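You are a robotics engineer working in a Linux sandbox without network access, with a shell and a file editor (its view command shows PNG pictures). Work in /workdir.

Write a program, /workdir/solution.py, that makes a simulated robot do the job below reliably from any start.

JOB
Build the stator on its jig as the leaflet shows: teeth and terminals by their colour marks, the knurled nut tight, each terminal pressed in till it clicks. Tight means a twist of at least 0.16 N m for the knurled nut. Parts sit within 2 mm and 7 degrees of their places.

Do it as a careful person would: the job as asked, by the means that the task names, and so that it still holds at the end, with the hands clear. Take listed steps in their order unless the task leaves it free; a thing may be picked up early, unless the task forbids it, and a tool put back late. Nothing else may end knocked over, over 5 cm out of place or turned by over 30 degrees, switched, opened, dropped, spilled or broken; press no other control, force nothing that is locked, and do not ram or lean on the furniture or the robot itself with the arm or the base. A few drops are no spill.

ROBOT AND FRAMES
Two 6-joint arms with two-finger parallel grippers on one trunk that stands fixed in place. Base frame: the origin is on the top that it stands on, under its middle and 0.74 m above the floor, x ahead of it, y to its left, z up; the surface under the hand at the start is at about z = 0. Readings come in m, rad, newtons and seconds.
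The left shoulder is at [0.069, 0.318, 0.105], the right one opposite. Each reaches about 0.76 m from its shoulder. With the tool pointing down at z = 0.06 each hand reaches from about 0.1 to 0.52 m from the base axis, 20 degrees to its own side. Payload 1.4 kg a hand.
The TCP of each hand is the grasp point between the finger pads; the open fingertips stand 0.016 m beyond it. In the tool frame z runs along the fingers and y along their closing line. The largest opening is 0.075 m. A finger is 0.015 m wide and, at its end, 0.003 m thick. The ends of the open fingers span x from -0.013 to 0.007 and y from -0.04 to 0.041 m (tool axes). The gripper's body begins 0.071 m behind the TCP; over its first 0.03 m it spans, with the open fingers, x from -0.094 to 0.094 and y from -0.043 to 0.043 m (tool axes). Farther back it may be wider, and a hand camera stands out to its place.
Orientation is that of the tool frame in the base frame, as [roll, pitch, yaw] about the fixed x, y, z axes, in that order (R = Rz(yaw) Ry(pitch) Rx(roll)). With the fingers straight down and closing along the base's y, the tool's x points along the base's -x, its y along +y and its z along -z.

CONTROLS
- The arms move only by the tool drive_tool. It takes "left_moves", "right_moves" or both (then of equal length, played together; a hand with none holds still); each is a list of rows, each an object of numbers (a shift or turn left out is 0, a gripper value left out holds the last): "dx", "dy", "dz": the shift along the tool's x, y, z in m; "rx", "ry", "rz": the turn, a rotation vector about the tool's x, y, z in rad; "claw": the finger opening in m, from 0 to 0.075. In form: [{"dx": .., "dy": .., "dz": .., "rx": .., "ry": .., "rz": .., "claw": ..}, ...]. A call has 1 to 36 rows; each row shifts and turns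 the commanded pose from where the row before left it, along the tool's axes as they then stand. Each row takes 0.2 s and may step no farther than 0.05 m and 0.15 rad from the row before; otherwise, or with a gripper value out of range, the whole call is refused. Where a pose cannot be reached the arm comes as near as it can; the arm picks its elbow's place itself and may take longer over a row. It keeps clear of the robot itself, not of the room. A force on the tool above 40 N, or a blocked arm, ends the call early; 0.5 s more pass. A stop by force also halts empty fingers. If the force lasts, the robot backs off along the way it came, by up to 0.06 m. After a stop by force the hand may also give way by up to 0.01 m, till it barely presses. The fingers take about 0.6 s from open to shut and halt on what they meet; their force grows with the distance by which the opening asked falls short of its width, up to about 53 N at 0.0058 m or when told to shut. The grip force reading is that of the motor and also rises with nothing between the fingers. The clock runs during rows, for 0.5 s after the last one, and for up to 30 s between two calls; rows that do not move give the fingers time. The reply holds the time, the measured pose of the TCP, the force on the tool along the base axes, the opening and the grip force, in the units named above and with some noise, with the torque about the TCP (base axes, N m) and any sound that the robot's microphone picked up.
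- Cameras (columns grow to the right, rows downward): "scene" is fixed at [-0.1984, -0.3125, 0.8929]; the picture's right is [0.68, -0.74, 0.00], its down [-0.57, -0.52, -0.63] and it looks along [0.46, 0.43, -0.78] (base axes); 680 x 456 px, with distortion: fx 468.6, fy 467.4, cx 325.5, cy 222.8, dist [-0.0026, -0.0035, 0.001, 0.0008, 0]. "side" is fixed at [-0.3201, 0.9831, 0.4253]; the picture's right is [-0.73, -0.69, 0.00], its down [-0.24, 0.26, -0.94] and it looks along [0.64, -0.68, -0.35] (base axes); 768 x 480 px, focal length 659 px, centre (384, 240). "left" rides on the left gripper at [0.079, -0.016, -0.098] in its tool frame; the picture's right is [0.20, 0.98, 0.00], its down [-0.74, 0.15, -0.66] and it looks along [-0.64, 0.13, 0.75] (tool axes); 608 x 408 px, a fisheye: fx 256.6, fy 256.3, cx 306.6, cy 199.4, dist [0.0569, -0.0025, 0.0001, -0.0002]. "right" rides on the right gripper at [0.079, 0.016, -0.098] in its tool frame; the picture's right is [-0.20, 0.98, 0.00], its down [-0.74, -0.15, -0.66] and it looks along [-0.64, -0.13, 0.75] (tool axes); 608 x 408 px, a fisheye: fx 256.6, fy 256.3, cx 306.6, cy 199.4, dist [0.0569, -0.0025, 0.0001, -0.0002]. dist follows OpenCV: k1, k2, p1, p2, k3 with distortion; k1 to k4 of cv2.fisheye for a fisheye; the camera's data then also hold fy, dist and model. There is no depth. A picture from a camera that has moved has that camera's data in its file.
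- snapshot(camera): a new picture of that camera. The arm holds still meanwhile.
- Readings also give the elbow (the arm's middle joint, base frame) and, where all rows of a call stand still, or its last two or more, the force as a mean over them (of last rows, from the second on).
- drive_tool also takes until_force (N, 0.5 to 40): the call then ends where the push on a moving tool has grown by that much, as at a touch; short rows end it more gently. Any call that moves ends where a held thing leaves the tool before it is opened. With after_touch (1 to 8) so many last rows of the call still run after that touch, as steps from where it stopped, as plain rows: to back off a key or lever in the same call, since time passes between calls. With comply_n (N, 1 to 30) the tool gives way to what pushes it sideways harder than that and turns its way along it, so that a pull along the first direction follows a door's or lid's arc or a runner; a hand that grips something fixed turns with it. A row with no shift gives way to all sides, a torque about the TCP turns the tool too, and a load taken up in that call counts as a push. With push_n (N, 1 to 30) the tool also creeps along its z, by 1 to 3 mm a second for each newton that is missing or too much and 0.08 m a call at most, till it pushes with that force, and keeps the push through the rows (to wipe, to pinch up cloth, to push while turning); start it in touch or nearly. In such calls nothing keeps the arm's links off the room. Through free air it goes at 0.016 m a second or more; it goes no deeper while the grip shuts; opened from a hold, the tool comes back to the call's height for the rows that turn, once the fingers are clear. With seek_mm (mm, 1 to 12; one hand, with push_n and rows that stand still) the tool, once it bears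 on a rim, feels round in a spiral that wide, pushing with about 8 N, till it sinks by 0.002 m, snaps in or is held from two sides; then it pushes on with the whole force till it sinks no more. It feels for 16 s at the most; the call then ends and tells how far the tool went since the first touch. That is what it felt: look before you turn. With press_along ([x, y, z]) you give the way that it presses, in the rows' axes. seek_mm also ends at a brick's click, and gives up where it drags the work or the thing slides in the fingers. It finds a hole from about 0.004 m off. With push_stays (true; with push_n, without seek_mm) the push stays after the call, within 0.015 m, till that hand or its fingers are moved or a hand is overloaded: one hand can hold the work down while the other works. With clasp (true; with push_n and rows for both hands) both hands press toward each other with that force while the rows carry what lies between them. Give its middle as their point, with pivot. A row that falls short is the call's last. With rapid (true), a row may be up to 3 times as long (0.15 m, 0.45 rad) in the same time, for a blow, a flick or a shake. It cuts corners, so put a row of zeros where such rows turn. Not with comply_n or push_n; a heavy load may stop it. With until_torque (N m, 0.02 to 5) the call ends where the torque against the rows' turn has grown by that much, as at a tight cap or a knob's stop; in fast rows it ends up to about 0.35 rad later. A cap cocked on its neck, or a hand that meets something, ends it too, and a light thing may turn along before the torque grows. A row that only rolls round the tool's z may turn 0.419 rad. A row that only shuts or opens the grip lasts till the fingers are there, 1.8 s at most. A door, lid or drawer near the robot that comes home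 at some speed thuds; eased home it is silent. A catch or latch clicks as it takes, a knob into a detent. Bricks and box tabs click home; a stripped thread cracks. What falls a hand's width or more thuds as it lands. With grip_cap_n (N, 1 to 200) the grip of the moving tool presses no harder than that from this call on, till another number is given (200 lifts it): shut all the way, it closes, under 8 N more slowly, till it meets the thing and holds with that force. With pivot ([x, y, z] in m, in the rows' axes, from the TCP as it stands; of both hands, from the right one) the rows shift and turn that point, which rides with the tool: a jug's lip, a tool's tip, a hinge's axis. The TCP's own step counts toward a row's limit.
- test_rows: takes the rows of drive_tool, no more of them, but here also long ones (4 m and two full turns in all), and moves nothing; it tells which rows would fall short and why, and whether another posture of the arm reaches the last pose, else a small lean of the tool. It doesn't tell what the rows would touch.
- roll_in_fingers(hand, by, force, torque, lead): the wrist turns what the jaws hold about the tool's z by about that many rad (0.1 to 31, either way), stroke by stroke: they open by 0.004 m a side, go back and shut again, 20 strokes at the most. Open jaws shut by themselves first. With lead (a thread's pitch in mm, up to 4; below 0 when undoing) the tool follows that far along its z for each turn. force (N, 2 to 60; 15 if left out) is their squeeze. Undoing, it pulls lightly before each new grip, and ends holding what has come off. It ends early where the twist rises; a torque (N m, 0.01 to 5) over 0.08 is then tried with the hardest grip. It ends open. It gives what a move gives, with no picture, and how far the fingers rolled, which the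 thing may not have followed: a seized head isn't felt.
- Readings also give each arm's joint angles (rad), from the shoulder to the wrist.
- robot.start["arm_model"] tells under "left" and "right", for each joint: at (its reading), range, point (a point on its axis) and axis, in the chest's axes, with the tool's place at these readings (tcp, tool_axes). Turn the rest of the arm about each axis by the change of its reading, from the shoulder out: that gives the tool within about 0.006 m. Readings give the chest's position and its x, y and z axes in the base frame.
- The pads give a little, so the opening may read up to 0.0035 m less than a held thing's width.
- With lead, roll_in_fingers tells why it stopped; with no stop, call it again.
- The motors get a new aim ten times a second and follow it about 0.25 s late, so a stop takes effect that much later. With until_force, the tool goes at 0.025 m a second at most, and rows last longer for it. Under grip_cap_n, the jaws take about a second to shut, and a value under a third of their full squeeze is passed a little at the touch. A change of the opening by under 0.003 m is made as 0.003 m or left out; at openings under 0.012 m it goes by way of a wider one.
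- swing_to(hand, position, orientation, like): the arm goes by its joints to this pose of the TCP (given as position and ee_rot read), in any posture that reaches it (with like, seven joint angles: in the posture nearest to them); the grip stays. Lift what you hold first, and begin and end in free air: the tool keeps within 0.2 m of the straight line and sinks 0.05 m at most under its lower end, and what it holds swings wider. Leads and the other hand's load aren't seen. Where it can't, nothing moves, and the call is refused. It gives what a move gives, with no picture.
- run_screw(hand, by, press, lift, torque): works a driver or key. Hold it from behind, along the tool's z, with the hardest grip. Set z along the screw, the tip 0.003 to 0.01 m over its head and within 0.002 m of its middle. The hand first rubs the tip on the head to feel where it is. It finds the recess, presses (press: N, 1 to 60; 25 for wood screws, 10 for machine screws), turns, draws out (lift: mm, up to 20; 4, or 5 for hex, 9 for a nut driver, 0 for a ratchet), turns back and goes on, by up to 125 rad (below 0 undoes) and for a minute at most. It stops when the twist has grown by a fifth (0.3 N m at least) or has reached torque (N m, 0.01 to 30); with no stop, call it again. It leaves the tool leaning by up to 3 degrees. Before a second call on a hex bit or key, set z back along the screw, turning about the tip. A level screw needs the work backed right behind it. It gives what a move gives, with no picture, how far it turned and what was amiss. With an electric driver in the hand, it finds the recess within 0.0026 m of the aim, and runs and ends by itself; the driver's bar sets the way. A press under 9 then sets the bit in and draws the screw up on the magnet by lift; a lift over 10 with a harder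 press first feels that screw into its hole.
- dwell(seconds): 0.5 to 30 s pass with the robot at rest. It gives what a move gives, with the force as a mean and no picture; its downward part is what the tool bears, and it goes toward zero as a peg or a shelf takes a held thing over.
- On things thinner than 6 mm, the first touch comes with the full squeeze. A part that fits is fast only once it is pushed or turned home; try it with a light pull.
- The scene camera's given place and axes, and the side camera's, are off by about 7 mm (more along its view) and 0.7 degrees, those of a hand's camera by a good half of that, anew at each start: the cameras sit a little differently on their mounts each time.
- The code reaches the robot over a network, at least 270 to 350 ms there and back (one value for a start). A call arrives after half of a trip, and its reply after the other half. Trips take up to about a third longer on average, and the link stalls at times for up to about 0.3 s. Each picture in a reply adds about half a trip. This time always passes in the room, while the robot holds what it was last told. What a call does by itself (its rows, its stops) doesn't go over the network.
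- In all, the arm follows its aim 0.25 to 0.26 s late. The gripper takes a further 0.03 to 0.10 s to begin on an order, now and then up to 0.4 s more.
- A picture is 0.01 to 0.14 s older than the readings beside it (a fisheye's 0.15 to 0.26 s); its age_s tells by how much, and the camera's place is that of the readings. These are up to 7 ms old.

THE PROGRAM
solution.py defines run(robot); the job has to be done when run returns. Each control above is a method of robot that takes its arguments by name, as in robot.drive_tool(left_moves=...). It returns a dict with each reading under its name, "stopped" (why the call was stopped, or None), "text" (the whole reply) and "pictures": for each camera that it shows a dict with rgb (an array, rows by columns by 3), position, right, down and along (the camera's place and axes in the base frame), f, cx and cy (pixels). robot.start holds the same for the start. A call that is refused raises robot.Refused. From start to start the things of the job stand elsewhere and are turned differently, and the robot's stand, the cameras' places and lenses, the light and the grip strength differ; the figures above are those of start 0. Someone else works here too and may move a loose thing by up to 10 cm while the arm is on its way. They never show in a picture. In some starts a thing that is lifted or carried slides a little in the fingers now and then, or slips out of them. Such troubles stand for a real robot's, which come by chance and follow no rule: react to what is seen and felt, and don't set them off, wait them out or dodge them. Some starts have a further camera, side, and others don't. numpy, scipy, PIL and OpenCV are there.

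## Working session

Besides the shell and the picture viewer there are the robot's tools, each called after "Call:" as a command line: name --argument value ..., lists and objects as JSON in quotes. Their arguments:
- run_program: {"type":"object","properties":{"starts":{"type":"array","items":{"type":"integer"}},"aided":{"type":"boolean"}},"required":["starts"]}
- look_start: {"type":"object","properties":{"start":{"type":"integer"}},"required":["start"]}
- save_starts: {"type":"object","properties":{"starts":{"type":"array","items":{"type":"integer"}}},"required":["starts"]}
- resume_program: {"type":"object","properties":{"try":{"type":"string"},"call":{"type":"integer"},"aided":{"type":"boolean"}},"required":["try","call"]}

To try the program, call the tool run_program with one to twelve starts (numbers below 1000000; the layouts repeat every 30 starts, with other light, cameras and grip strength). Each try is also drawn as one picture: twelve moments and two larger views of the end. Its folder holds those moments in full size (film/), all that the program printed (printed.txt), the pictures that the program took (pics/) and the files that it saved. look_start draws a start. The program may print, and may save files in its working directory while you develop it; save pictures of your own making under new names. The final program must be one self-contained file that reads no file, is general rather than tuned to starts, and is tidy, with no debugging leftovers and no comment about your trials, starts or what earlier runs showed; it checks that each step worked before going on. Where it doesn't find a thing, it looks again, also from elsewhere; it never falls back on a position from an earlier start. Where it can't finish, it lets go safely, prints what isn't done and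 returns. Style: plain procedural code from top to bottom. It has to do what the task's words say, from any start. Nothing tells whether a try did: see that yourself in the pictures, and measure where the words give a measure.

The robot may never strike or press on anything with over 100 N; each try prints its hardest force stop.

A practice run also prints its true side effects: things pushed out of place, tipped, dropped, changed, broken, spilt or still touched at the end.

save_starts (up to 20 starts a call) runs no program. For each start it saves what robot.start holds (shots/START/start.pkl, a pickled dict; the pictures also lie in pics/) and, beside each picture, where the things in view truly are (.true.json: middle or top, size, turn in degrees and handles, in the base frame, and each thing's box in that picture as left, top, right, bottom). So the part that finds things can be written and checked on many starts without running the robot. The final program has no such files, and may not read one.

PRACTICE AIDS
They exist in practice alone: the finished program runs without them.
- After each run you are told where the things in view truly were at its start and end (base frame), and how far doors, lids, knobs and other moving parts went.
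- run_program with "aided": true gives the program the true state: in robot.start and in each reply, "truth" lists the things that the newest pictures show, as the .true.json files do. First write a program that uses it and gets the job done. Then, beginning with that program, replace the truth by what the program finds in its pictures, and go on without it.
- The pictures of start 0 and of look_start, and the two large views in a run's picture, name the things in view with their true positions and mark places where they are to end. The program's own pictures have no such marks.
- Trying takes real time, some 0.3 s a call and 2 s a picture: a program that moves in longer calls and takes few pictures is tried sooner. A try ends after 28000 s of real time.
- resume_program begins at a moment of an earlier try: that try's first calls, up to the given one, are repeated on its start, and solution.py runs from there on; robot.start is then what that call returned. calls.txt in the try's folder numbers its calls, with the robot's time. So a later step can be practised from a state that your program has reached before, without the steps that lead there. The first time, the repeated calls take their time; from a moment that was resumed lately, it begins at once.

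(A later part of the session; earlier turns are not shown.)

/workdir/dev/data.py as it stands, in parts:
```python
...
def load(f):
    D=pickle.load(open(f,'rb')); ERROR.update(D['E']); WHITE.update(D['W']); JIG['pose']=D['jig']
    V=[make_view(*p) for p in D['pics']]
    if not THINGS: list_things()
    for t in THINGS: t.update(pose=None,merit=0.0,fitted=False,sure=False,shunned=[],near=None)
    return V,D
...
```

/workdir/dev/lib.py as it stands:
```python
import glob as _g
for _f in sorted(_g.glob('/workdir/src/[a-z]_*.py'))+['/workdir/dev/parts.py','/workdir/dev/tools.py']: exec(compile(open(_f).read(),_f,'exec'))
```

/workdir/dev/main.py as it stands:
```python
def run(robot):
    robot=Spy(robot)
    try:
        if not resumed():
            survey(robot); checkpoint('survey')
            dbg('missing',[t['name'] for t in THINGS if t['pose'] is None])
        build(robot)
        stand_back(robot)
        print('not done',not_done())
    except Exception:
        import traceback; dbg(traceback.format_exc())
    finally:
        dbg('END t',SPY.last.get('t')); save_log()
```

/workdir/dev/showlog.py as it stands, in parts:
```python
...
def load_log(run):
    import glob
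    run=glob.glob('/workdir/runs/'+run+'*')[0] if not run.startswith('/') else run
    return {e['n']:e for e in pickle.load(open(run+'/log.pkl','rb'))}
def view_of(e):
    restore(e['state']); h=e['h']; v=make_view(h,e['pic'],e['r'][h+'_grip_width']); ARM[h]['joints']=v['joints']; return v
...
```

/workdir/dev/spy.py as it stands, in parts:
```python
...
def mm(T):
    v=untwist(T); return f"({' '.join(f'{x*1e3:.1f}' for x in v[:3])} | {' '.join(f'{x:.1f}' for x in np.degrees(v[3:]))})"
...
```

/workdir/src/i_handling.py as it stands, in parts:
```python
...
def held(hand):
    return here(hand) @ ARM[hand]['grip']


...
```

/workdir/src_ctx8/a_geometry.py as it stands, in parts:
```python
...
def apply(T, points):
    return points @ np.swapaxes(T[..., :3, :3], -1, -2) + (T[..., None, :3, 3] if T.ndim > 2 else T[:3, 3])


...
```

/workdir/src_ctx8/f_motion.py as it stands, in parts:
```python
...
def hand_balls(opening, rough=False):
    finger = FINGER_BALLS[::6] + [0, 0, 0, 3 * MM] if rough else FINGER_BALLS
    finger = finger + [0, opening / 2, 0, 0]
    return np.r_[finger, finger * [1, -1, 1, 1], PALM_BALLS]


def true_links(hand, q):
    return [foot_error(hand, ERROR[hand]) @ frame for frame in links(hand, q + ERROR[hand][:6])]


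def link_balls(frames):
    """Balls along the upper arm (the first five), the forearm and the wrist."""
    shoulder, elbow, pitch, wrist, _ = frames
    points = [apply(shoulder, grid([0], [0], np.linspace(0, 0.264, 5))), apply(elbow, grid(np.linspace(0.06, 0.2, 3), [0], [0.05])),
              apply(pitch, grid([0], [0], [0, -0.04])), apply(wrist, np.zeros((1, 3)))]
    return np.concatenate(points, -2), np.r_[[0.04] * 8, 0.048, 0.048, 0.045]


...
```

```bash
cd /workdir && cp -r src src_ctx9 && cat t64.py t65.py dev/showlog.py dev/data.py; export OMP_NUM_THREADS=1 OPENBLAS_NUM_THREADS=1; ./build.sh dev/spy.py dev/main.py; timeout 100 python3 t65.py 2>&1 | tail -30
```

```text
exec(open('dev/showlog.py').read())
for run in sys.argv[1:]:
    L=load_log(run)
    for h in SIDE:
        D=[]
        for n,e in L.items():
            if e['h']!=h: continue
            p=e['pic']; C=shift(*p['position']); C[:3,:3]=Rotation.from_matrix(np.array([p['right'],p['down'],p['along']]).T).as_matrix()
            r=e['r']; T=shift(*r[h+'_position']); T[:3,:3]=Rotation.from_euler('xyz',r[h+'_ee_rot']).as_matrix()
            D.append(untwist(inv(T)@C@inv(mount(h,np.zeros(17)))))
        D=np.array(D)*1e3; print(run,h,len(D),np.median(D,0).round(1),'sd',D.std(0).round(1),p['f'],p['cx'],p['cy'],p['rgb'].shape)
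print([k for k in p if k!='rgb'])
exec(open('dev/showlog.py').read())
def off(p,r,h):
    C=shift(*p['position']); C[:3,:3]=Rotation.from_matrix(np.array([p['right'],p['down'],p['along']]).T).as_matrix()
    T=shift(*r[h+'_position']); T[:3,:3]=Rotation.from_euler('xyz',r[h+'_ee_rot']).as_matrix()
    return untwist(inv(T)@C@inv(mount(h,np.zeros(17))))*1e3,(C@inv(mount(h,np.zeros(17)))-T)[:3,3]*1e3
for n in range(30):
    f=f'shots/{n}/start.pkl'
    if os.path.exists(f):
        s=pickle.load(open(f,'rb')); print(n,*[off(s['pictures'][h],s,h)[0].round(1) for h in SIDE])
print(s['pictures']['left']['position'],s['pictures']['left']['right'],s['left_position'],s['left_ee_rot'])
L=load_log('034_start36')
for n,e in list(L.items())[:60]:
    if e['h']=='right': a,b=off(e['pic'],e['r'],'right'); print(n,a.round(1),b.round(1),np.round(e['r']['right_joint angles'],1))
exec(open('/workdir/dev/lib.py').read())
exec(open('/workdir/dev/spy.py').read().replace("open('debug.txt','w',buffering=1)","sys.stdout"))
class SPY: n=0; last={}
def load_log(run):
    import glob
    run=glob.glob('/workdir/runs/'+run+'*')[0] if not run.startswith('/') else run
    return {e['n']:e for e in pickle.load(open(run+'/log.pkl','rb'))}
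def view_of(e):
    restore(e['state']); h=e['h']; v=make_view(h,e['pic'],e['r'][h+'_grip_width']); ARM[h]['joints']=v['joints']; return v
def overlay(v,scale=1.0,items=None):
    im=cv2.resize(np.clip(v['image'][...,::-1],0,255).astype(np.uint8),None,fx=scale,fy=scale,interpolation=cv2.INTER_CUBIC)
    h=v['hand']
    if items is None:
        items=[(t['model'],v['tool']@ARM[h]['grip'] if t is ARM[h]['holds'] else t['pose']) for t in THINGS if t['pose'] is not None]
    for model,pose in items:
        P=outline(model,(inv(pose)@v['camera'])[:3,3])[0]
        for p in pixels(v,apply(pose,P)):
            x,y=np.round((p+0.5)*scale-0.5).astype(int)
            if 0<=x<im.shape[1] and 0<=y<im.shape[0]: im[y,x]=(0,255,0)
    return im
def sheet(ims,cols,name='v/a.png'):
    while len(ims)%cols: ims.append(ims[0]*0)
    cv2.imwrite(name,np.vstack([np.hstack(ims[i:i+cols]) for i in range(0,len(ims),cols)]))
exec(open('/workdir/dev/showlog.py').read())
def dbg(*a): pass
DATA=sorted(glob.glob('/workdir/data/??_*[0-9].pkl'))
def load(f):
    D=pickle.load(open(f,'rb')); ERROR.update(D['E']); WHITE.update(D['W']); JIG['pose']=D['jig']
    V=[make_view(*p) for p in D['pics']]
    if not THINGS: list_things()
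    for t in THINGS: t.update(pose=None,merit=0.0,fitted=False,sure=False,shunned=[],near=None)
    return V,D
def load_found(f):
    S=pickle.load(open(f[:-4]+'.found','rb')); restore(S)
def choose(args):
    if len(args)==1 and args[0] in 'ab': return DATA['ab'.index(args[0])::2]
    return [f for f in DATA if any(os.path.basename(f).startswith(a) for a in args)]
2175 solution.py
70 [ 2.2  0.9  1.5 -1.9 -1.  -1.5] [-1.8 -0.7 -2. ] [ 1.5 -0.1  0.   2.1  1.   1.7  0.6]
74 [ 2.   0.6  1.2 -0.3  0.  -2.5] [-1.6 -0.8 -1.7] [ 1.5 -0.1  0.   2.1  0.9  1.7  0.7]
77 [ 2.   0.6  1.3  0.9 -0.3 -1.4] [-1.5 -0.8 -1.7] [ 1.5 -0.1  0.   2.   1.   1.7  0.7]
79 [ 1.7  0.5  1.3  0.1 -1.  -1.1] [-1.3 -0.7 -1.7] [ 0.1 -0.3  0.   2.1  1.1  1.4 -0.7]
89 [ 2.2  0.7  1.4 -0.7 -0.7 -1.1] [-1.7 -0.8 -2. ] [ 0.2 -0.3  0.   2.1  1.1  1.4 -0.6]
91 [ 1.   0.   1.7  0.9 -0.5 -0.8] [ 0.1  0.6 -1.9] [-0.   0.3  0.   1.6  1.3  1.8  1.7]
95 [ 0.8  0.1  1.6 -0.9 -0.2 -2.4] [ 0.1  0.4 -1.8] [-0.   0.3  0.   1.7  1.2  1.8  1.7]
98 [ 1.6  0.1  1.5  0.4  0.2 -0.8] [ 0.2  1.2 -1.9] [-0.   0.3  0.   1.6  1.3  1.8  1.7]
100 [ 2.   0.2  1.4  1.2 -1.  -0.7] [-1.6 -0.4 -1.8] [ 0.7 -0.3  0.   2.1  1.1  1.7  0.4]
108 [ 2.2  0.4  1.8  0.4 -0.9 -0.7] [-1.7 -0.2 -2.3] [ 0.6 -0.3  0.   2.2  1.   1.7  0.3]
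117 [ 2.4  0.3  1.5 -0.6 -1.6 -2.2] [-1.9 -0.4 -2.1] [ 0.6 -0.3  0.   2.1  1.1  1.7  0.3]
119 [ 2.4  0.5  1.3  1.1 -0.8 -1.4] [-1.9 -0.5 -1.9] [ 0.4  0.3  0.   1.6  1.   1.6 -0.1]
123 [ 2.2  0.7  1.5 -0.8 -1.1 -1. ] [-1.9 -0.3 -2. ] [ 0.4  0.3  0.   1.7  0.9  1.5 -0.1]
126 [ 2.1  0.7  1.4 -0.3 -0.2 -0.7] [-1.8 -0.3 -1.9] [ 0.4  0.3  0.   1.6  1.   1.6 -0.1]
128 [ 2.4  0.3  1.3  0.   0.  -1.1] [-2.  -0.4 -1.9] [ 0.1 -0.4  0.   2.2  1.1  1.5 -0.3]
139 [ 2.2  0.6  1.6 -0.7 -0.8 -1.3] [-1.7 -0.  -2.2] [ 0.2 -0.4  0.   2.2  1.1  1.6 -0.1]
141 [ 1.3  1.1  1.5 -0.3 -1.2 -1.6] [-0.  -1.6 -1.6] [ 1.7 -0.4  0.   2.2  1.2  1.5 -0.6]
144 [ 0.9  1.1  2.1 -0.   0.2 -0.8] [-0.4 -1.2 -2.2] [ 1.7 -0.4  0.   2.3  1.1  1.5 -0.6]
147 [ 1.5  1.8  1.5 -2.1 -0.6 -2.6] [-0.4 -2.2 -1.6] [ 1.7 -0.4  0.   2.3  1.2  1.5 -0.6]
149 [ 2.1  0.9  1.6  1.4 -0.  -0.7] [-2.1 -0.9 -1.6] [ 0.7 -0.2  0.   2.1  1.2  1.5 -0.1]
158 [ 2.2  0.7  1.6  0.1  0.  -0.9] [-2.  -1.1 -1.7] [ 0.6 -0.2  0.   2.1  1.2  1.5 -0.2]
166 [ 2.1  1.   1.7 -0.7 -0.1 -0.9] [-2.1 -0.8 -1.9] [ 0.6 -0.2  0.   2.1  1.2  1.5 -0.2]
173 [ 2.1  0.8  1.4  0.4  0.7 -1.9] [-1.9 -1.  -1.5] [ 0.6 -0.2  0.   2.1  1.2  1.5 -0.2]
181 [ 2.3  0.7  1.4 -0.5  0.  -0.4] [-2.1 -1.2 -1.5] [ 0.6 -0.2  0.   2.1  1.2  1.5 -0.2]
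189 [ 2.1  0.4  1.7  0.2 -1.7 -0.4] [-1.7 -1.2 -1.9] [ 0.6 -0.2  0.   2.1  1.2  1.5 -0.2]
199 [ 2.3  0.6  1.3  0.9  1.3 -0.5] [-1.9 -1.2 -1.5] [ 0.6 -0.3  0.   2.1  1.2  1.5 -0.2]
201 [ 1.3  0.   1.4  0.8 -2.1 -2.1] [-0.2  0.9 -1.8] [-1.4  0.2  0.   1.7  1.   1.6  0. ]
206 [ 1.2  0.   1.5 -1.  -1.6 -2. ] [-0.2  0.7 -1.8] [-1.4  0.2  0.   1.8  0.9  1.6  0. ]
209 [ 1.4 -0.   1.8 -0.5 -0.4 -1.9] [-0.2  0.9 -2.1] [-1.4  0.2  0.   1.7  1.   1.6  0. ]
211 [ 1.4 -0.2  1.5 -0.2 -0.9 -0.7] [-0.6  0.9 -1.8] [ 0.4 -0.   0.   1.9  1.3  1.8  1.6]
```

```bash
cd /workdir && for r in runs/03[1-4]_*; do echo "== $r"; grep -E "MISHAP" $r/debug.txt | cut -c1-110 | uniq | head -14; done 2>/dev/null | head -150
```

```text
== runs/031_start2
[801] MISHAP the yellow terminal doesn't go in
[929] MISHAP the yellow terminal doesn't go in
== runs/032_start10
[130] MISHAP there is no way to take a red tooth
[144] MISHAP the red tooth isn't where it was seen
[157] MISHAP the red tooth isn't where it was seen
[170] MISHAP the red tooth isn't where it was seen
[180] MISHAP there is no way to take a red tooth
[190] MISHAP there is no way to take a red tooth
[203] MISHAP the red tooth isn't where it was seen
[216] MISHAP the red tooth isn't where it was seen
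[229] MISHAP the red tooth isn't where it was seen
[242] MISHAP the red tooth isn't where it was seen
[255] MISHAP the red tooth isn't where it was seen
[268] MISHAP the red tooth isn't where it was seen
== runs/032_start3
== runs/032_start4
[725] MISHAP the red terminal isn't where it was seen
== runs/032_start6
[155] MISHAP the red tooth isn't where it was seen
[166] MISHAP the red tooth lies otherwise than it seemed
[176] MISHAP the fingers missed the red tooth
[179] MISHAP the red tooth lies otherwise than it seemed
[182] MISHAP the red tooth lies otherwise than it seemed
[195] MISHAP the red tooth has slipped out of the fingers
[208] MISHAP the red tooth lies otherwise than it seemed
[218] MISHAP the fingers missed the red tooth
[221] MISHAP the red tooth lies otherwise than it seemed
[231] MISHAP the fingers missed the red tooth
[240] MISHAP the fingers missed the red tooth
[252] MISHAP the fingers missed the red tooth
== runs/032_start7
[342] MISHAP the blue tooth has slipped out of the fingers
[610] MISHAP the blue terminal isn't where it was seen
== runs/032_start8
[261] MISHAP the yellow tooth has slipped out of the fingers
[412] MISHAP the blue tooth isn't where it was seen
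[421] MISHAP there is no way to take a blue tooth
[431] MISHAP the blue tooth lies otherwise than it seemed
[557] MISHAP the board isn't where it was seen
[730] MISHAP there is no way to take a blue terminal
[741] MISHAP there is no way to take a blue terminal
[752] MISHAP there is no way to take a blue terminal
[763] MISHAP there is no way to take a blue terminal
[774] MISHAP there is no way to take a blue terminal
[785] MISHAP there is no way to take a blue terminal
[796] MISHAP there is no way to take a blue terminal
[807] MISHAP there is no way to take a blue terminal
[818] MISHAP there is no way to take a blue terminal
== runs/033_start11
== runs/033_start18
== runs/033_start20
== runs/033_start21
== runs/033_start22
== runs/033_start23
== runs/033_start24
== runs/033_start25
== runs/033_start26
== runs/033_start27
== runs/033_start28
== runs/033_start29
== runs/034_start31
[147] MISHAP the fingers missed the red tooth
[386] MISHAP the fingers missed the blue tooth
[538] MISHAP the nut has slipped out of the fingers
[556] MISHAP the nut isn't where it was seen
[574] MISHAP the nut isn't where it was seen
[611] MISHAP the nut doesn't sit in its place
[644] MISHAP no nut is to be seen
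[678] MISHAP no nut is to be seen
[714] MISHAP no nut is to be seen
[748] MISHAP no nut is to be seen
[782] MISHAP no nut is to be seen
[816] MISHAP no nut is to be seen
[852] MISHAP no nut is to be seen
[886] MISHAP no nut is to be seen
== runs/034_start36
[227] MISHAP the right hand doesn't get to its place
[320] MISHAP the yellow tooth doesn't go in
[407] MISHAP the yellow tooth has slipped out of the fingers
[559] MISHAP the blue tooth doesn't go in
[624] MISHAP the blue tooth doesn't go in
[690] MISHAP the blue tooth doesn't go in
[759] MISHAP the blue tooth doesn't go in
[825] MISHAP the blue tooth doesn't go in
[890] MISHAP the blue tooth doesn't go in
[958] MISHAP the blue tooth doesn't go in
[1020] MISHAP the blue tooth doesn't go in
[1087] MISHAP the blue tooth doesn't go in
[1153] MISHAP the blue tooth doesn't go in
[1214] MISHAP the blue tooth doesn't go in
== runs/034_start38
[289] MISHAP the yellow tooth isn't where it was seen
[486] MISHAP the fingers missed the blue tooth
[489] MISHAP the blue tooth isn't where it was seen
[773] MISHAP the left hand doesn't get to its place
[777] MISHAP the left hand doesn't get to its place
[781] MISHAP the left hand doesn't get to its place
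[793] MISHAP the blue terminal has slipped out of the fingers
[1051] MISHAP the red terminal doesn't go in
[1071] MISHAP the red terminal isn't where it was seen
== runs/034_start40
[170] MISHAP the fingers missed the red tooth
[181] MISHAP the left hand doesn't get to its place
[489] MISHAP the mandrel isn't where it was seen
```

```bash
cd /workdir && show(){ awk -v a=$2 -v b=$3 '{n=substr($1,2)+0; if(n>=a&&n<=b)print}' runs/$1/debug.txt | cut -c1-230; }; show 034_start31 132 149; echo; show 034_start31 372 388; echo; show 034_start38 278 300
```

```text
[135] locate 0.673 (-0.4 -1.2 1.4 | -0.0 0.0 -0.1)
[135] SITS red tooth 0.471 0.928 1823.918 (0.4 0.2 -0.1 | 0.4 -0.4 0.3) T[0.261,0.254,0.046]136/0
[135] == checkpoint fitted red tooth t 252.2
[135] PLAN right red tooth [ 0.446 -0.044  0.03 ] up 7 2.5  [ 0.175 -0.103  0.   ]
[136]    travel left 2.0 (-0.6 0.5 1.0 | -0.1 0.2 0.2) [ 0.  2.  6. -4.  2. -3.]
[137]    travel right 0.2 (-4.0 2.9 -3.5 | -0.1 -0.1 0.1) [  4.  13. -33.  17.  -3.   7.]
[138] inspect red tooth 0.544 0.959 (2.2 1.4 1.4 | 0.0 0.1 -0.8) T[0.456,-0.051,0.031]137/0
[139]    home [-1.6 -2.2 -2.8]
[140]    home [-0.  -1.9 -1.2]
[141]    home [-0.9 -1.2 -1.9]
[142]    home [-1.6 -0.5 -0.6]
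[143]    home [ 0.6 -0.2  2.9]
[144]    home [-0.7 -0.3 -1.7]
[145] inspect red tooth 0.45 0.958 (-0.8 0.4 0.3 | 0.0 0.1 -0.7) T[0.456,-0.051,0.031]137/0
[145] grip off (-0.3 -1.4 -2.0 | 0.2 -0.1 0.6)
[146] shut 0.021 0.013 58.9
[147] MISHAP the fingers missed the red tooth
[148] PLAN left red tooth [ 0.443 -0.045  0.032] up 45 2.6  [0.13  0.482 0.   ]
[149]    travel right 1.7 (-0.9 -0.9 1.2 | 0.2 0.2 0.1) [ 1.  3.  5. -5.  3.  1.]

[372]    at -3.5 (-0.3 1.0 1.3 | -0.1 0.3 -0.3) [1.2, 0.7, 1.6]
[377] locate 0.526 (1.3 -1.4 1.8 | 0.0 0.1 0.1)
[377] SITS blue tooth 0.657 0.674 1393.868 (0.5 0.4 0.1 | -0.2 -0.5 -0.8) T[0.3,0.265,0.046]74/0
[377] == checkpoint fitted blue tooth t 688.3
[377] PLAN left blue tooth [0.109 0.36  0.03 ] up 43 5.7 (-0.3 -3.3 0.5 | -17.3 0.0 -10.0) [0.13  0.572 0.   ]
[378]    travel left 1.0 (0.8 0.5 -1.4 | 0.4 0.2 0.3) [ 4. -8.  0.  1. -3. -5.]
[379] rivals [0.48 0.17] [0.81 0.74]
[379] inspect blue tooth 0.478 0.805 (1.4 2.1 3.0 | -0.1 0.0 -8.4) T[0.127,0.352,0.031]-85/0
[380]    home [ 0.3 -1.  -0.6]
[381]   call drive_tool left {} t 702.3 F [0.7, -0.1, 0.9] w 0.031 {'left hand out of reach, approached as far as the arm can': "row 2 (row 2: the arm would meet the robot's body; short by 0.005 m and 0.0 rad)"}
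[381]    home [-0.6 -0.   7.4]
[382]   call drive_tool left {} t 703.5 F [0.6, -0.2, 0.4] w 0.031 {'left hand out of reach, approached as far as the arm can': "row 1 (row 1: the arm would meet the robot's body; short by 0.006 m and 0.0 rad)"}
[382]    home [-0.5 -0.2  7.5]
[383]   call drive_tool left {} t 704.6 F [0.9, -0.4, 1.2] w 0.031 {'left hand out of reach, approached as far as the arm can': "row 1 (row 1: the arm would meet the robot's body; short by 0.006 m and 0.0 rad)"}
[383]    home [-0.5 -0.2  7.5]
[384] rivals [0.4  0.21] [0.75 0.79]
[384] inspect blue tooth 0.402 0.752 (-0.1 0.5 0.2 | -0.0 -0.1 -0.5) T[0.127,0.352,0.031]-85/0
[384] grip off (1.1 -3.0 6.9 | 0.1 -0.0 1.0)
[385] shut 0.0 0.014 45.7
[386] MISHAP the fingers missed the blue tooth
[387] PLAN left blue tooth [0.112 0.359 0.033] up 13 5.8 (-0.3 3.3 0.5 | 17.3 0.0 10.0) [0.13  0.572 0.   ]

[278]    travel right -1.7 (-2.6 -0.4 -0.2 | 0.3 -1.1 -0.7) [ -1.   4.  -4.   3.  20. -11.]
[279] load 0 [0.45 0.45] [0.88 0.88] (0.1 0.3 -0.8 | -0.3 -0.0 0.4)
[280]    home [1.6 0.6 3.4]
[281]    home [ 0.7 -0.7  4.4]
[282] down 0.0 [ 0.0014 -0.0002  0.0122] [-2.2, 1.8, 11.8]
[287] inspect yellow tooth 0.488 0.852 (-1.4 0.2 1.4 | 0.1 -0.4 -1.0) T[0.277,-0.472,0.031]-59/0
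[287] PLAN right yellow tooth [ 0.252 -0.48   0.044] up 2 1.4  FINAL
[288]    travel right 1.0 (-1.8 -0.4 -0.2 | -0.2 -0.1 -0.1) [ 7.  2. -8.  4.  0.  5.]
[289] rivals [0.05 0.07] [0.02 0.14]
[289] inspect yellow tooth 0.069 0.136 (4.1 0.6 -1.2 | 0.1 -0.1 -153.2) T[0.295,-0.504,0.011]120/90
[289] MISHAP the yellow tooth isn't where it was seen
[291]    travel right 0.2 (-0.3 -0.8 1.6 | 0.4 -0.2 0.5) [  6.  -1.   4. -12.   8.  14.]
[293]    travel right 4.6 (2.6 -0.6 -0.1 | -0.7 0.6 -0.4) [-2. -2.  7. -4. -7. -2.]
[295]    travel right 4.2 (-3.3 -0.9 -1.5 | 0.6 -0.4 0.5) [ 0.  5. -6. -5.  4.  9.]
[297]    travel right 4.2 (0.9 1.6 -2.3 | -0.3 0.2 -0.6) [  5.   5. -14.   6.   0.   4.]
[298] search [('yellow tooth', array([ 0.272, -0.509,  0.018]), np.float64(0.7))]
[299]    travel right 0.2 (-0.2 -2.5 2.4 | 0.0 0.1 -0.2) [-1.  6. -5. -2.  2. -5.]
[300] rivals [0.33 0.27 0.43 0.14 0.27 0.49 0.41 0.27 0.13 0.33 0.48 0.12 0.22 0.34 0.52 0.23 0.12] [0.77 0.78 0.35 0.17 0.48 0.69 0.58 0.45 0.23 0.77 0.71 0.04 0.55 0.71 0.73 0.49 0.13]
[300] inspect yellow tooth 0.522 0.732 (-8.6 3.3 58.9 | 2.5 171.5 -0.6) T[0.295,-0.504,0.011]120/90
```

```bash
cd /workdir && show(){ awk -v a=$2 -v b=$3 '{n=substr($1,2)+0; if(n>=a&&n<=b)print}' runs/$1/debug.txt | cut -c1-230; }; show 034_start38 262 279; cat sl.py; cat > t68.py <<'E'
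exec(open('dev/showlog.py').read())
L=load_log(sys.argv[1])
for n in map(int,sys.argv[2:]):
    e=L[n]; v=view_of(e); h=e['h']; T=v['tool']; print(n,h,v['joints'].round(2),'tool',T[:3,3],'z axis',T[:3,2],'x axis',T[:3,0])
    B=hand_balls(ARM[h]['width']); P=apply(T,B[:,:3]); low=P[:,2]-B[:,3]; print(' lowest finger',low[:-len(PALM_BALLS)].min(),'palm',low[-len(PALM_BALLS):].round(3))
    arm,r=link_balls(true_links(h,v['joints'])); print(' arm',(arm[:,2]-r).round(3))
    if ARM[h]['holds']: print(' load',ARM[h]['holds']['name'],mm(ARM[h]['grip']),held(h)[:3,3])
E
export OMP_NUM_THREADS=1; python3 t68.py 034_start38 279 287
```

```text
[262]    travel right 1.0 (3.3 -0.8 1.1 | 0.3 -0.2 0.3) [  2.  -7.  13. -10.   3.   3.]
[263] rivals [0.6  0.39 0.42 0.43 0.6  0.33 0.38 0.52 0.41] [0.96 0.3  0.71 0.77 0.96 0.34 0.62 0.9  0.78]
[263] inspect yellow tooth 0.601 0.96 (0.9 -4.4 -0.4 | -0.4 0.4 0.8) T[0.36,-0.099,0.01]171/90
[264]    travel right 0.3 (0.7 0.2 -0.2 | 0.2 0.5 -0.2) [ 2. -0.  4.  2.  0.  3.]
[265] rivals [0.57 0.21 0.26 0.25 0.57 0.18 0.23 0.47 0.26] [0.9  0.29 0.64 0.65 0.9  0.3  0.5  0.84 0.59]
[265] inspect yellow tooth 0.572 0.903 (-0.1 1.6 0.1 | 0.6 0.2 -0.2) T[0.36,-0.099,0.01]171/90
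[265] PLAN right yellow tooth [ 0.341 -0.104  0.013] lying 141 2.6  [ 0.25 -0.48  0.  ]
[266]    travel right 1.0 (-1.2 -2.3 -1.6 | 0.2 -0.1 -0.4) [-2.  2. -5.  7. -0. -4.]
[267] inspect yellow tooth 0.548 0.938 (-1.2 0.4 1.2 | 0.4 0.0 1.3) T[0.36,-0.099,0.01]171/90
[268]    home [-1.8  0.2 -0.6]
[269]    home [ 0.2 -0.   0.1]
[270] down 0.0 [-0.     -0.0009 -0.0012] [-6.6, -1.1, -0.2]
[271] down 0.003 [ 0.0002  0.0006 -0.0018] [-1.0, -0.7, 2.1]
[272] down 0.006 [-0.      0.0011 -0.002 ] [0.9, -0.5, 3.2]
[274] inspect yellow tooth 0.494 0.924 (0.8 -0.3 -0.6 | -0.3 -0.3 -0.6) T[0.36,-0.099,0.01]171/90
[274] grip off (-0.6 0.3 -1.2 | -0.7 -0.2 0.1)
[275] shut 0.021 0.021 50.9
[277] load 0 [0.5 0.5] [0.92 0.92] (0.1 0.3 0.3 | 0.0 -0.3 -0.0)
[278]    travel right -1.7 (-2.6 -0.4 -0.2 | 0.3 -1.1 -0.7) [ -1.   4.  -4.   3.  20. -11.]
[279] load 0 [0.45 0.45] [0.88 0.88] (0.1 0.3 -0.8 | -0.3 -0.0 0.4)
# sl.py run n n n [-c crop] [-p plain]
exec(open('/workdir/dev/showlog.py').read())
a=[x for x in sys.argv[1:] if not x.startswith('-')]; L=load_log(a[0]); ims=[]
for n in a[1:]:
    v=view_of(L[int(n)]); it=[] if '-p' in sys.argv else None
    im=overlay(v,2.0,it)[130:600,330:890] if '-c' in sys.argv else overlay(v,1.0,it)[:330]
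    im=np.ascontiguousarray(im); cv2.putText(im,n,(5,15),0,0.5,(255,255,255)); ims.append(im)
sheet(ims,min(len(ims),2))
279 right [-1.38  0.32  2.15  1.    0.79  0.99] tool [ 0.2394 -0.4882  0.0627] z axis [ 0.6483  0.3844 -0.6572] x axis [0.5661 0.3339 0.7537]
 lowest finger 0.04025202798200456 palm [0.029 0.029 0.029 0.054 0.054 0.054 0.08  0.08  0.08  0.072 0.151 0.178 0.178]
 arm [0.061 0.125 0.188 0.252 0.315 0.302 0.248 0.195 0.159 0.122 0.094]
 load yellow tooth (-23.4 -1.9 33.9 | 97.5 97.2 45.2) [ 0.2471 -0.4813  0.0227]
287 right [-1.38  0.33  2.11  1.06  0.74  1.03] tool [ 0.2462 -0.491   0.0769] z axis [ 0.6762  0.4055 -0.615 ] x axis [0.5585 0.2622 0.787 ]
 lowest finger 0.047974310806610035 palm [0.038 0.037 0.036 0.065 0.064 0.062 0.092 0.091 0.089 0.08  0.161 0.19  0.191]
 arm [0.061 0.125 0.188 0.251 0.314 0.303 0.251 0.199 0.164 0.127 0.099]
```

```bash
cd /workdir && show(){ awk -v a=$2 -v b=$3 '{n=substr($1,2)+0; if(n>=a&&n<=b)print}' runs/$1/debug.txt | cut -c1-250; }; grep -h jig runs/034_*/debug.txt; show 034_start38 474 500;  echo; show 034_start38 762 800; echo; show 034_start38 985 1072 | grep -v '   at '
```

```text
[68] jig [0.2754 0.232 ] 0.702
[68] jig [ 0.2377 -0.2244] 0.888
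[68] jig [0.273  0.0204] 0.783
[68] jig [0.2837 0.2248] 0.929
[474]    travel right 1.0 (1.7 -0.7 -0.8 | -0.2 -0.1 0.3) [ -1.  -6.  15. -13.   0.  -4.]
[475] rivals [0.54 0.21 0.2  0.13 0.18 0.23 0.16 0.19 0.13 0.59 0.51 0.24 0.31 0.52 0.46 0.28 0.21] [0.83 0.45 0.61 0.44 0.31 0.51 0.66 0.39 0.36 0.81 0.83 0.29 0.54 0.77 0.75 0.51 0.33]
[475] inspect blue tooth 0.586 0.81 (1.1 0.8 -0.3 | -0.3 -0.2 179.5) T[0.307,-0.091,0.018]-90/67
[475] PLAN right blue tooth [ 0.287 -0.095  0.02 ] lying 3 1.7  FINAL
[476]    travel right 0.5 (-3.2 2.5 -0.0 | 0.4 0.2 0.2) [ 2. -4. -9. 18.  7. -6.]
[477] inspect blue tooth 0.622 0.93 (1.1 -0.1 5.1 | 1.8 -1.2 -0.2) T[0.307,-0.091,0.018]-90/67
[478]    home [1.  1.3 3.9]
[479]    home [0.2 0.5 3.5]
[480]    home [-0.1  0.8  1.3]
[481]    home [-3.6 -0.8 -3.8]
[482]    home [ 0.1 -1.  -2.4]
[483]    home [ 2.1 -0.9 -1.4]
[484] inspect blue tooth 0.255 0.774 (-2.6 2.2 0.3 | 2.6 10.2 -2.1) T[0.314,-0.083,0.012]138/95
[484] grip off (3.0 -7.4 1.0 | -9.0 -2.0 6.7)
[485] shut 0.0 0.013 39.0
[486] MISHAP the fingers missed the blue tooth
[488]    travel right 0.2 (0.5 1.9 3.2 | -0.9 -0.3 0.4) [  0.  -0.   7. -13.   2.  -2.]
[489] rivals [0.07 0.12 0.1  0.06 0.05 0.12 0.09 0.05 0.05 0.09 0.12 0.05 0.05 0.09 0.14 0.06 0.05] [0.53 0.49 0.49 0.29 0.12 0.58 0.47 0.23 0.28 0.52 0.57 0.31 0.12 0.48 0.35 0.07 0.31]
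[489] inspect blue tooth 0.125 0.575 (14.2 -2.2 50.6 | 174.4 13.1 -25.1) T[0.314,-0.083,0.012]138/95
[489] MISHAP the blue tooth isn't where it was seen
[491]    travel right 1.0 (-2.9 1.2 -2.3 | -0.5 -0.7 -0.1) [ -3.   8. -12.  -6.  -7.  -7.]
[492]    travel left 10.0 (-0.5 -0.7 3.2 | -0.4 0.0 -0.1) [-0.  1.  7. -7.  5. -1.]
[494]    travel left 10.0 (1.8 -1.3 -3.0 | 0.5 -0.3 0.4) [  0. -10.   7.  -1.  -4.  -7.]
[495]    travel right 3.8 (2.0 -1.5 2.9 | 0.5 0.1 0.6) [ -5.   0.   5. -14.   2.   1.]
[497]    travel right 3.8 (4.4 2.0 2.8 | -0.1 0.7 -0.7) [  2.  -6.  27. -18.   2.  -4.]
[499]    travel right 3.4 (0.7 -0.3 -3.6 | -0.1 -0.2 0.2) [ -1. -10.  15.  -5.   1.  -4.]
[500] search [('blue tooth', array([ 0.293, -0.088,  0.018]), np.float64(0.66))]

[762]    travel left 2.0 (-0.1 1.5 0.1 | -0.4 -0.1 -0.2) [10. -4. -3.  0. 11. 15.]
[763] locate 0.604 (-1.5 -0.1 3.6 | 0.0 0.0 -0.1)
[763] board 0.64 (-0.4 0.1 -0.3 | 0.0 0.0 0.2) mandrel[0.29, 0.025, 0.065]155/0 board[0.29, 0.025, 0.084]-90/0 nut[0.29, 0.025, 0.102]48/0
[763] ALIGN (np.float64(0.00046233670774441444), np.float64(0.003781590724056357)) 0.004
[764]    travel left 0.5 (6.1 2.1 -1.7 | 0.8 0.0 0.2) [ -9. -27.  16.   5.  -9.  -8.]
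[765]    travel right 0.3 (-3.0 0.8 1.7 | -0.3 -0.1 0.4) [  7.  11.   2. -17.  -4.   7.]
[766] rivals [0.81 0.66] [0.96 0.94]
[766] inspect blue terminal 0.814 0.964 (0.2 0.6 -0.2 | 0.4 0.0 -0.0) 
[767]    travel right 1.0 (-0.6 -0.7 0.3 | 0.2 0.3 -0.1) [  7.  15.   0. -17.  -2.   6.]
[768] rivals [0.83 0.66] [0.97 0.94]
[768] inspect blue terminal 0.829 0.973 (-0.2 -0.1 0.1 | -0.0 0.1 -0.0) 
[768] PLAN left blue terminal [ 0.142 -0.297  0.007] lying 38 4.8 (0.1 1.7 0.1 | 8.7 0.0 -5.0) [0.284 0.51  0.006]
[769]    travel right 0.3 (3.3 -2.0 -3.5 | -0.1 -0.1 -0.5) [ -2.   1.   2.  -6.  -7. -11.]
[770]   call drive_tool left {} t 1468.3 F [1.4, -1.4, 0.0] w 0.049 {'stopped': 'stopped in row 26 (left hand): the arm was blocked (arm near the other arm); the commanded pose is now the measured one', 'left hand out of reach, approached as far as t
[770]    travel left 1.0 (-12.7 5.1 -49.1 | -1.8 0.8 -0.9) [ -9. -27.  16.   5.  -9.  -8.]
[772]   call drive_tool left {} t 1470.4 F [1.1, -5.1, 1.2] w 0.049 {'left hand out of reach, approached as far as the arm can': 'row 1 (row 1: the arm would meet the other arm; short by 0.004 m and 0.0 rad)'}
[772]    travel left 1.0 (-4.0 -1.2 -26.1 | -1.1 1.1 -0.6) [ -9. -27.  16.   5.  -9.  -8.]
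[773]   call drive_tool left {} t 1471.7 F [0.7, 1.0, -0.1] w 0.049 {'left hand out of reach, approached as far as the arm can': 'row 1 (row 1: the arm would meet the other arm; short by 0.026 m and 0.017 rad)'}
[773]    travel left 1.0 (-4.1 -0.8 -26.0 | -1.2 1.1 -0.7) [ -9. -27.  16.   5.  -9.  -8.]
[773] MISHAP the left hand doesn't get to its place
[774]   call drive_tool left {} t 1472.7 F [0.1, -0.3, -0.5] w 0.049 {'left hand out of reach, approached as far as the arm can': 'row 1 (row 1: the arm would meet the other arm; short by 0.007 m and 0.0 rad)'}
[774] PLAN left blue terminal [ 0.142 -0.297  0.007] lying 38 6.0 (0.1 1.7 0.1 | 8.7 0.0 -5.0) [0.284 0.51  0.006]
[775]   call drive_tool left {} t 1476.7 F [0.4, 1.6, -0.2] w 0.049 {'left hand out of reach, approached as far as the arm can': 'row 1 (row 1: the arm would meet the other arm; short by 0.028 m and 0.017 rad)'}
[775]    travel left 1.0 (-4.2 -0.9 -26.0 | -1.2 1.1 -0.7) [ -9. -27.  16.   5.  -9.  -8.]
[776]   call drive_tool left {} t 1478.1 F [-0.1, 1.7, 0.5] w 0.049 {'left hand out of reach, approached as far as the arm can': 'row 1 (row 1: the arm would meet the other arm; short by 0.026 m and 0.017 rad)'}
[776]    travel left 1.0 (-4.2 -0.9 -26.0 | -1.2 1.1 -0.7) [ -9. -27.  16.   5.  -9.  -8.]
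[777]   call drive_tool left {} t 1479.4 F [0.4, -0.1, 0.1] w 0.049 {'left hand out of reach, approached as far as the arm can': 'row 1 (row 1: the arm would meet the other arm; short by 0.027 m and 0.017 rad)'}
[777]    travel left 1.0 (-4.2 -0.9 -26.0 | -1.2 1.1 -0.7) [ -9. -27.  16.   5.  -9.  -8.]
[777] MISHAP the left hand doesn't get to its place
[778]   call drive_tool left {} t 1480.4 F [0.6, 1.0, 0.2] w 0.049 {'left hand out of reach, approached as far as the arm can': 'row 1 (row 1: the arm would meet the other arm; short by 0.006 m and 0.0 rad)'}
[778] PLAN left blue terminal [ 0.142 -0.297  0.007] lying 37 7.2 (0.1 1.7 0.1 | 8.7 0.0 -5.0) [0.296 0.46  0.006]
[779]   call drive_tool left {} t 1485.8 F [0.3, 2.3, -0.1] w 0.043 {'left hand out of reach, approached as far as the arm can': 'row 1 (row 1: the arm would meet the other arm; short by 0.02 m and 0.052 rad)'}
[779]    travel left 1.0 (0.4 -1.1 -27.6 | -0.3 -8.9 0.6) [ -9. -27.  16.   5.  -9.  -8.]
[780]   call drive_tool left {} t 1487.2 F [-0.5, 3.3, -0.4] w 0.043 {'left hand out of reach, approached as far as the arm can': 'row 1 (row 1: the arm would meet the other arm; short by 0.011 m and 0.035 rad)'}
[780]    travel left 1.0 (-0.5 -1.4 -17.1 | -0.7 -7.7 0.5) [ -9. -27.  16.   5.  -9.  -8.]
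[781]   call drive_tool left {} t 1488.5 F [0.0, 1.9, 0.6] w 0.043 {'left hand out of reach, approached as far as the arm can': 'row 1 (row 1: the arm would meet the other arm; short by 0.017 m and 0.052 rad)'}
[781]    travel left 1.0 (-0.6 -1.6 -17.2 | -0.7 -7.7 0.5) [ -9. -27.  16.   5.  -9.  -8.]
[781] MISHAP the left hand doesn't get to its place
[782]   call drive_tool left {} t 1489.5 F [-0.5, 2.4, -0.3] w 0.043 {'left hand out of reach, approached as far as the arm can': 'row 1 (row 1: the arm would meet the other arm; short by 0.004 m and 0.0 rad)'}
[782] PLAN right blue terminal [ 0.142 -0.297  0.007] lying 5 7.7 (-0.6 -2.8 0.4 | -15.0 0.0 -26.0) [ 0.326 -0.41   0.006]
[783]   call drive_tool left {} t 1494.5 F [0.6, -2.5, 0.7] w 0.043 {'left hand out of reach, approached as far as the arm can': 'row 1 (row 1: the arm would meet the other arm; short by 0.011 m and 0.0 rad)'}
[783]    travel left 0.3 (654.9 -443.8 -58.3 | 70.7 -5.6 107.7) [ -9. -27.  16.   5.  -9.  -8.]
[784]    travel left 0.2 (-3.7 0.1 2.4 | -0.2 0.6 -0.0) [-7. -3.  1.  6. -5. -6.]
[785]    travel right 0.2 (2.0 -2.0 0.6 | 0.1 0.8 -0.1) [ -5.  11.   2.  -7.   5. -19.]
[786] inspect blue terminal 0.742 0.966 (0.1 1.1 1.5 | -0.3 0.0 -0.0) 
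[787]    home [-0.6  1.2  0.3]
[788]    home [-0.7  1.  -0.6]
[789] down 0.0 [-0.0005  0.0004  0.0065] [-0.3, -0.4, 7.5]
[791] inspect blue terminal 0.642 0.961 (0.4 -0.1 0.3 | -0.4 0.1 0.0) 
[791] grip off (-1.6 -3.6 7.1 | 0.3 0.6 -0.0)
[792] shut 0.009 0.012 50.9
[793]   call drive_tool right {} t 1515.3 F [0.5, -0.5, 0.7] w 0.0 {'stopped': 'stopped in row 1 (right hand): the held thing left the tool; the commanded pose is now the measured one', 'stopped in row 1 (right hand)': 'the held thing left the tool; 
[793] MISHAP the blue terminal has slipped out of the fingers
[796]    travel right 0.2 (0.6 -1.3 -1.8 | 0.3 -0.1 0.6) [-4.  2. -3. -1.  8.  2.]
[798]    travel right 4.2 (4.1 2.8 2.8 | -0.9 0.9 0.1) [-3. -1. 14.  2. -7.  5.]
[800]    travel right 3.7 (-5.4 -0.4 -2.8 | 0.3 -1.0 -0.0) [-1.  6. -6. -3. -2.  7.]

[985]    home [0.1 0.6 0.8]
[986]    home [0.5 0.6 0.3]
[992]    press 5 (-1.2 1.7 3.2 | 0.6 0.1 0.3) [0.7, -0.9, 2.8] 
[993]    press 10 (-1.2 1.8 1.7 | 0.9 0.5 0.1) [-1.1, -1.2, 10.2] 
[994]    press 15 (-2.1 3.0 0.1 | 1.1 0.6 0.2) [-0.8, 0.1, 16.4] 
[995]    press 20 (-2.8 2.6 -1.7 | 0.7 1.0 0.0) [-1.2, -0.3, 21.8] 
[996]    press 25 (-5.0 2.2 -12.7 | 0.6 2.1 0.3) [-1.7, -0.3, 24.1] 
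[999] load 0 [0.35 0.58] [0.75 0.71] (-0.0 -0.0 -0.0 | 0.0 -0.0 -0.0)
[999] locate 0.756 (-1.0 0.5 0.5 | 0.1 0.1 0.0)
[999] board 0.584 (0.1 -0.2 -0.3 | -0.0 0.0 -0.1) mandrel[0.29, 0.026, 0.065]154/0 board[0.29, 0.025, 0.084]-90/0 nut[0.29, 0.026, 0.102]47/0
[1001] locate 0.669 (0.5 -0.0 1.5 | 0.0 -0.0 0.1)
[1001] board 0.584 (0.1 -0.7 -0.2 | 0.0 0.0 -0.0) mandrel[0.29, 0.026, 0.065]154/0 board[0.29, 0.025, 0.084]-90/0 nut[0.29, 0.026, 0.102]47/0
[1001] over socket board[0.29, 0.025, 0.084]-90/0
[1002]    home [-0.1 -0.6 -1.2]
[1003]    home [0.2 1.  0.1]
[1004]    home [-0.1 -0.3 -0.5]
[1011]    press 5 (-0.3 1.6 3.0 | 1.0 -0.1 0.2) [-1.1, -1.6, 3.5] 
[1012]    press 10 (-1.6 2.6 1.5 | 1.3 0.3 0.3) [0.3, -1.5, 11.6] 
[1013]    press 15 (-2.3 3.1 0.1 | 1.2 0.6 0.3) [-2.1, -0.1, 16.1] 
[1014]    press 20 (-3.2 3.6 -1.5 | 1.3 0.9 0.2) [-1.0, -0.3, 21.3] 
[1015]    press 25 (-4.4 2.8 -7.0 | 0.5 1.2 0.3) [-0.9, 0.1, 24.2] 
[1018] load 0 [0.37 0.56] [0.76 0.71] (-0.0 -0.0 -0.0 | 0.0 -0.0 -0.0)
[1018] locate 0.806 (-0.8 0.3 0.6 | 0.0 0.0 0.0)
[1018] board 0.6 (1.0 0.2 -0.8 | -0.0 0.0 -0.2) mandrel[0.29, 0.026, 0.065]154/0 board[0.29, 0.026, 0.084]-90/0 nut[0.29, 0.026, 0.102]47/0
[1020] locate 0.694 (0.7 -0.2 1.1 | 0.0 -0.0 0.0)
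[1020] board 0.573 (0.7 -0.1 -0.1 | 0.0 0.0 -0.4) mandrel[0.29, 0.026, 0.065]154/0 board[0.29, 0.026, 0.084]-90/0 nut[0.29, 0.026, 0.102]47/0
[1020] over socket board[0.29, 0.026, 0.084]-90/0
[1021]    home [0.7 0.  0.7]
[1022]    home [-0.6  0.4 -0.5]
[1023]    home [ 0.1  0.2 -0.1]
[1029]    press 5 (-0.2 2.2 3.0 | 0.5 0.2 0.2) [-0.8, -1.3, 3.8] 
[1030]    press 10 (-1.8 3.1 1.6 | 1.0 0.5 -0.1) [-0.3, -0.8, 10.6] 
[1031]    press 15 (-2.3 3.5 -0.0 | 1.0 0.8 0.1) [-1.0, -1.5, 15.5] 
[1032]    press 20 (-3.4 4.2 -1.4 | 1.2 1.2 0.1) [-1.7, -1.5, 21.2] 
[1033]    press 25 (-4.5 2.8 -7.3 | 0.5 1.6 0.0) [-0.6, -2.3, 25.2] 
[1036] load 0 [0.36 0.55] [0.75 0.7 ] (-0.0 -0.0 -0.0 | 0.0 -0.0 -0.0)
[1036] locate 0.784 (-1.3 0.1 0.8 | 0.1 0.0 0.1)
[1036] board 0.602 (-0.8 0.6 -0.6 | 0.0 0.0 -0.5) mandrel[0.289, 0.026, 0.065]155/0 board[0.288, 0.026, 0.084]-90/0 nut[0.289, 0.026, 0.102]48/0
[1038] locate 0.725 (0.7 -0.2 1.5 | 0.1 0.0 0.0)
[1038] board 0.58 (-0.9 0.3 -0.3 | 0.0 0.0 -0.5) mandrel[0.289, 0.026, 0.065]155/0 board[0.288, 0.026, 0.084]-90/0 nut[0.289, 0.026, 0.102]48/0
[1038] over socket board[0.288, 0.026, 0.084]-90/0
[1039]    home [-0.5 -0.4 -0.5]
[1045]    press 5 (-1.4 1.5 3.1 | 0.6 0.5 0.2) [0.6, 0.1, 3.4] 
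[1046]    press 10 (-2.6 2.4 1.6 | 0.8 0.7 0.2) [0.2, -0.3, 10.3] 
[1047]    press 15 (-3.2 3.2 -0.0 | 1.1 1.0 0.3) [-1.0, -1.7, 16.2] 
[1048]    press 20 (-3.9 3.6 -1.4 | 0.8 1.2 0.3) [-1.0, -0.9, 22.0] 
[1049]    press 25 (-5.3 2.8 -6.7 | 0.3 1.6 0.4) [-1.3, 1.2, 25.3] 
[1051] MISHAP the red terminal doesn't go in
[1052]    travel right 0.5 (-1.5 -1.6 -1.5 | -0.2 0.3 0.1) [ 5.  2. -6.  2.  8.  1.]
[1053] load 1 [0.25 0.42] [0.24 0.61] (-4.0 0.2 -1.0 | 0.0 7.1 -0.1)
[1054]    home [-2.9  0.6 -0.3]
[1055]    home [ 1.5 -0.   0.6]
[1056] down 0.0 [ 0.0006 -0.0001  0.0025] [-0.8, -0.1, 2.2]
[1061] inspect red terminal 0.638 0.911 (-0.7 -0.8 2.2 | -0.5 0.1 -0.0) 
[1061] PLAN right red terminal [ 0.34  -0.225  0.009] lying 0 1.1  FINAL
[1062]    travel right 1.0 (-1.6 -0.9 -0.2 | 0.3 0.0 -0.3) [ 4.  3. -3. -5.  3. -1.]
[1063] inspect red terminal 0.608 0.91 (0.6 -0.2 -1.3 | 0.1 -0.1 -0.0) 
[1064]    home [-3.  -0.1 -0.2]
[1065]    home [ 0.  -0.   0.7]
[1066]    home [-0.5 -0.9  0.7]
[1067] down 0.0 [0.0001 0.0001 0.0005] [0.3, -0.6, 0.9]
[1068] down 0.003 [-0.      0.0001 -0.0015] [-0.7, -0.4, 2.5]
[1069] down 0.006 [ 0.0001  0.0001 -0.0017] [-0.2, -1.3, 6.7]
[1071] inspect red terminal 0.426 0.453 (-1.1 1.0 0.3 | 0.3 0.1 0.0) 
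[1071] MISHAP the red terminal isn't where it was seen
```

```bash
cd /workdir && show(){ awk -v a=$2 -v b=$3 '{n=substr($1,2)+0; if(n>=a&&n<=b)print}' runs/$1/debug.txt | cut -c1-200; }; show 034_start38 940 992; export OMP_NUM_THREADS=1; python3 - <<'E'
import pickle
print([e['n'] for e in pickle.load(open('runs/034_start38/log.pkl','rb')) if 940<e['n']<1075])
E
```

```text
[940]    travel right 0.6 (-1.4 -1.2 -0.7 | 0.3 -0.0 -0.1) [-1. -3.  4.  3.  1. -4.]
[941] load 0 [0.31 0.32] [0.94 0.89] (-0.3 -0.1 -0.2 | 0.0 -0.0 0.0)
[942]    home [0.8 1.6 1.2]
[943]    home [ 0.4  0.1 -0.6]
[944] down 0.0 [ 0.0015 -0.0004  0.0053] [0.4, 0.7, 5.7]
[949] inspect red terminal 0.602 0.945 (-0.5 -4.6 1.4 | 0.2 0.0 -0.0) 
[949] PLAN right red terminal [ 0.338 -0.357  0.012] lying 0 1.1  FINAL
[950]    travel right 1.0 (-1.0 -0.0 -0.5 | 0.2 0.2 -0.0) [  4.  -8.   7. -10.   4.   4.]
[951] inspect red terminal 0.618 0.9 (-0.3 2.0 -2.4 | -0.6 -0.1 0.0) 
[952]    home [-1.2  0.5  0.4]
[953]    home [-0.6 -0.3  0.4]
[954] down 0.0 [-0.0003 -0.0005 -0.0006] [-0.7, 0.5, 0.1]
[955] down 0.003 [ 0.0012 -0.0006 -0.0017] [-1.9, -0.6, 2.7]
[956] down 0.006 [ 0.0012 -0.0006 -0.002 ] [-2.1, -0.8, 4.5]
[958] inspect red terminal 0.395 0.55 (-0.7 0.0 0.1 | 0.9 0.1 0.0) 
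[958] grip off (-1.3 1.7 0.4 | 0.4 0.2 0.4)
[959] shut 0.01 0.012 50.9
[961] load 0 [0.46 0.49] [0.3  0.32] (-0.5 0.1 -0.1 | 0.1 0.0 -0.0)
[962]    travel right 1.0 (-2.1 0.3 1.1 | 0.3 -0.0 0.4) [ -1.  -5.  19. -18.  -1.  -3.]
[963] load 1 [0.21 0.46] [0.36 0.61] (4.4 0.2 -0.9 | 0.3 -6.4 0.0)
[963] locate 0.862 (-0.7 0.2 0.2 | 0.1 0.0 0.0)
[963] board 0.595 (1.0 1.0 -0.3 | 0.0 0.0 -1.3) mandrel[0.29, 0.025, 0.065]155/0 board[0.29, 0.026, 0.084]-91/0 nut[0.29, 0.025, 0.102]48/0
[965] locate 0.741 (0.9 -0.1 1.5 | 0.1 -0.0 0.1)
[965] board 0.575 (0.8 0.7 -0.3 | 0.0 0.0 -1.6) mandrel[0.29, 0.025, 0.065]155/0 board[0.29, 0.026, 0.084]-91/0 nut[0.29, 0.025, 0.102]48/0
[965] over socket board[0.29, 0.026, 0.084]-91/0
[966]    home [0.6 0.8 0.5]
[967]    home [1. 0. 0.]
[968]    home [-0.1 -0.1 -0. ]
[969]    at 0.011 (-0.4 0.3 11.5 | -0.0 -0.1 -0.0) [0.9, -0.1, -0.5] 
[970]    at 0.008 (1.2 -0.1 9.0 | 0.0 -0.1 -0.1) [-0.7, 0.5, 1.8] 
[971]    at 0.005 (0.3 0.4 5.7 | -0.1 -0.1 0.1) [0.1, 0.4, 0.9] 
[972]    at 0.002 (0.7 1.1 5.5 | 0.1 -0.4 0.0) [0.0, 0.0, 2.5] 
[973]    at -0.001 (1.2 1.3 5.2 | 0.4 -0.6 0.0) [-1.7, 0.0, 3.6] 
[974]    press 5 (-1.9 2.8 3.8 | 0.8 0.3 0.3) [1.1, 4.7, 5.0] 
[975]    press 10 (-1.5 2.4 1.6 | 0.9 0.9 0.2) [-1.0, 0.7, 11.2] 
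[976]    press 15 (-3.0 3.7 0.4 | 1.2 1.2 0.3) [-0.3, -0.7, 16.0] 
[977]    press 20 (-3.7 3.8 -1.4 | 1.2 1.3 0.2) [-0.9, -2.4, 19.8] 
[978]    press 25 (-4.3 2.4 -7.2 | 0.3 1.8 0.3) [-2.1, -1.7, 24.0] 
[981] load 0 [0.33 0.5 ] [0.74 0.7 ] (-0.0 -0.0 -0.0 | 0.0 -0.0 -0.0)
[981] locate 0.812 (-1.2 0.5 0.3 | 0.0 0.0 0.1)
[981] board 0.584 (0.0 0.2 -0.2 | 0.0 0.0 -1.2) mandrel[0.29, 0.026, 0.065]155/0 board[0.289, 0.026, 0.084]-91/0 nut[0.29, 0.026, 0.102]49/0
[983] locate 0.722 (0.5 -0.3 1.5 | 0.0 -0.0 0.0)
[983] board 0.594 (-0.0 0.0 -0.6 | 0.0 0.0 -1.2) mandrel[0.29, 0.026, 0.065]155/0 board[0.289, 0.026, 0.084]-91/0 nut[0.29, 0.026, 0.102]49/0
[983] over socket board[0.289, 0.026, 0.084]-91/0
[984]    home [0.4 0.6 0.5]
[985]    home [0.1 0.6 0.8]
[986]    home [0.5 0.6 0.3]
[987]    at 0.011 (-0.5 -0.2 11.0 | -0.5 0.2 0.2) [0.6, -0.1, 1.2] 
[988]    at 0.008 (-0.8 -0.5 6.4 | -0.1 0.2 0.3) [0.0, 1.9, 0.3] 
[989]    at 0.005 (-0.0 0.1 5.5 | 0.0 0.0 0.1) [0.2, -1.0, 1.5] 
[990]    at 0.002 (0.5 0.5 5.5 | 0.1 -0.2 0.0) [-0.2, 0.2, 2.5] 
[991]    at -0.001 (0.6 1.4 5.4 | 0.5 -0.8 0.0) [-0.8, 0.2, 2.6] 
[992]    press 5 (-1.2 1.7 3.2 | 0.6 0.1 0.3) [0.7, -0.9, 2.8] 
[941, 949, 951, 958, 961, 963, 965, 981, 983, 999, 1001, 1018, 1020, 1036, 1038, 1053, 1061, 1063, 1071, 1074]
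```

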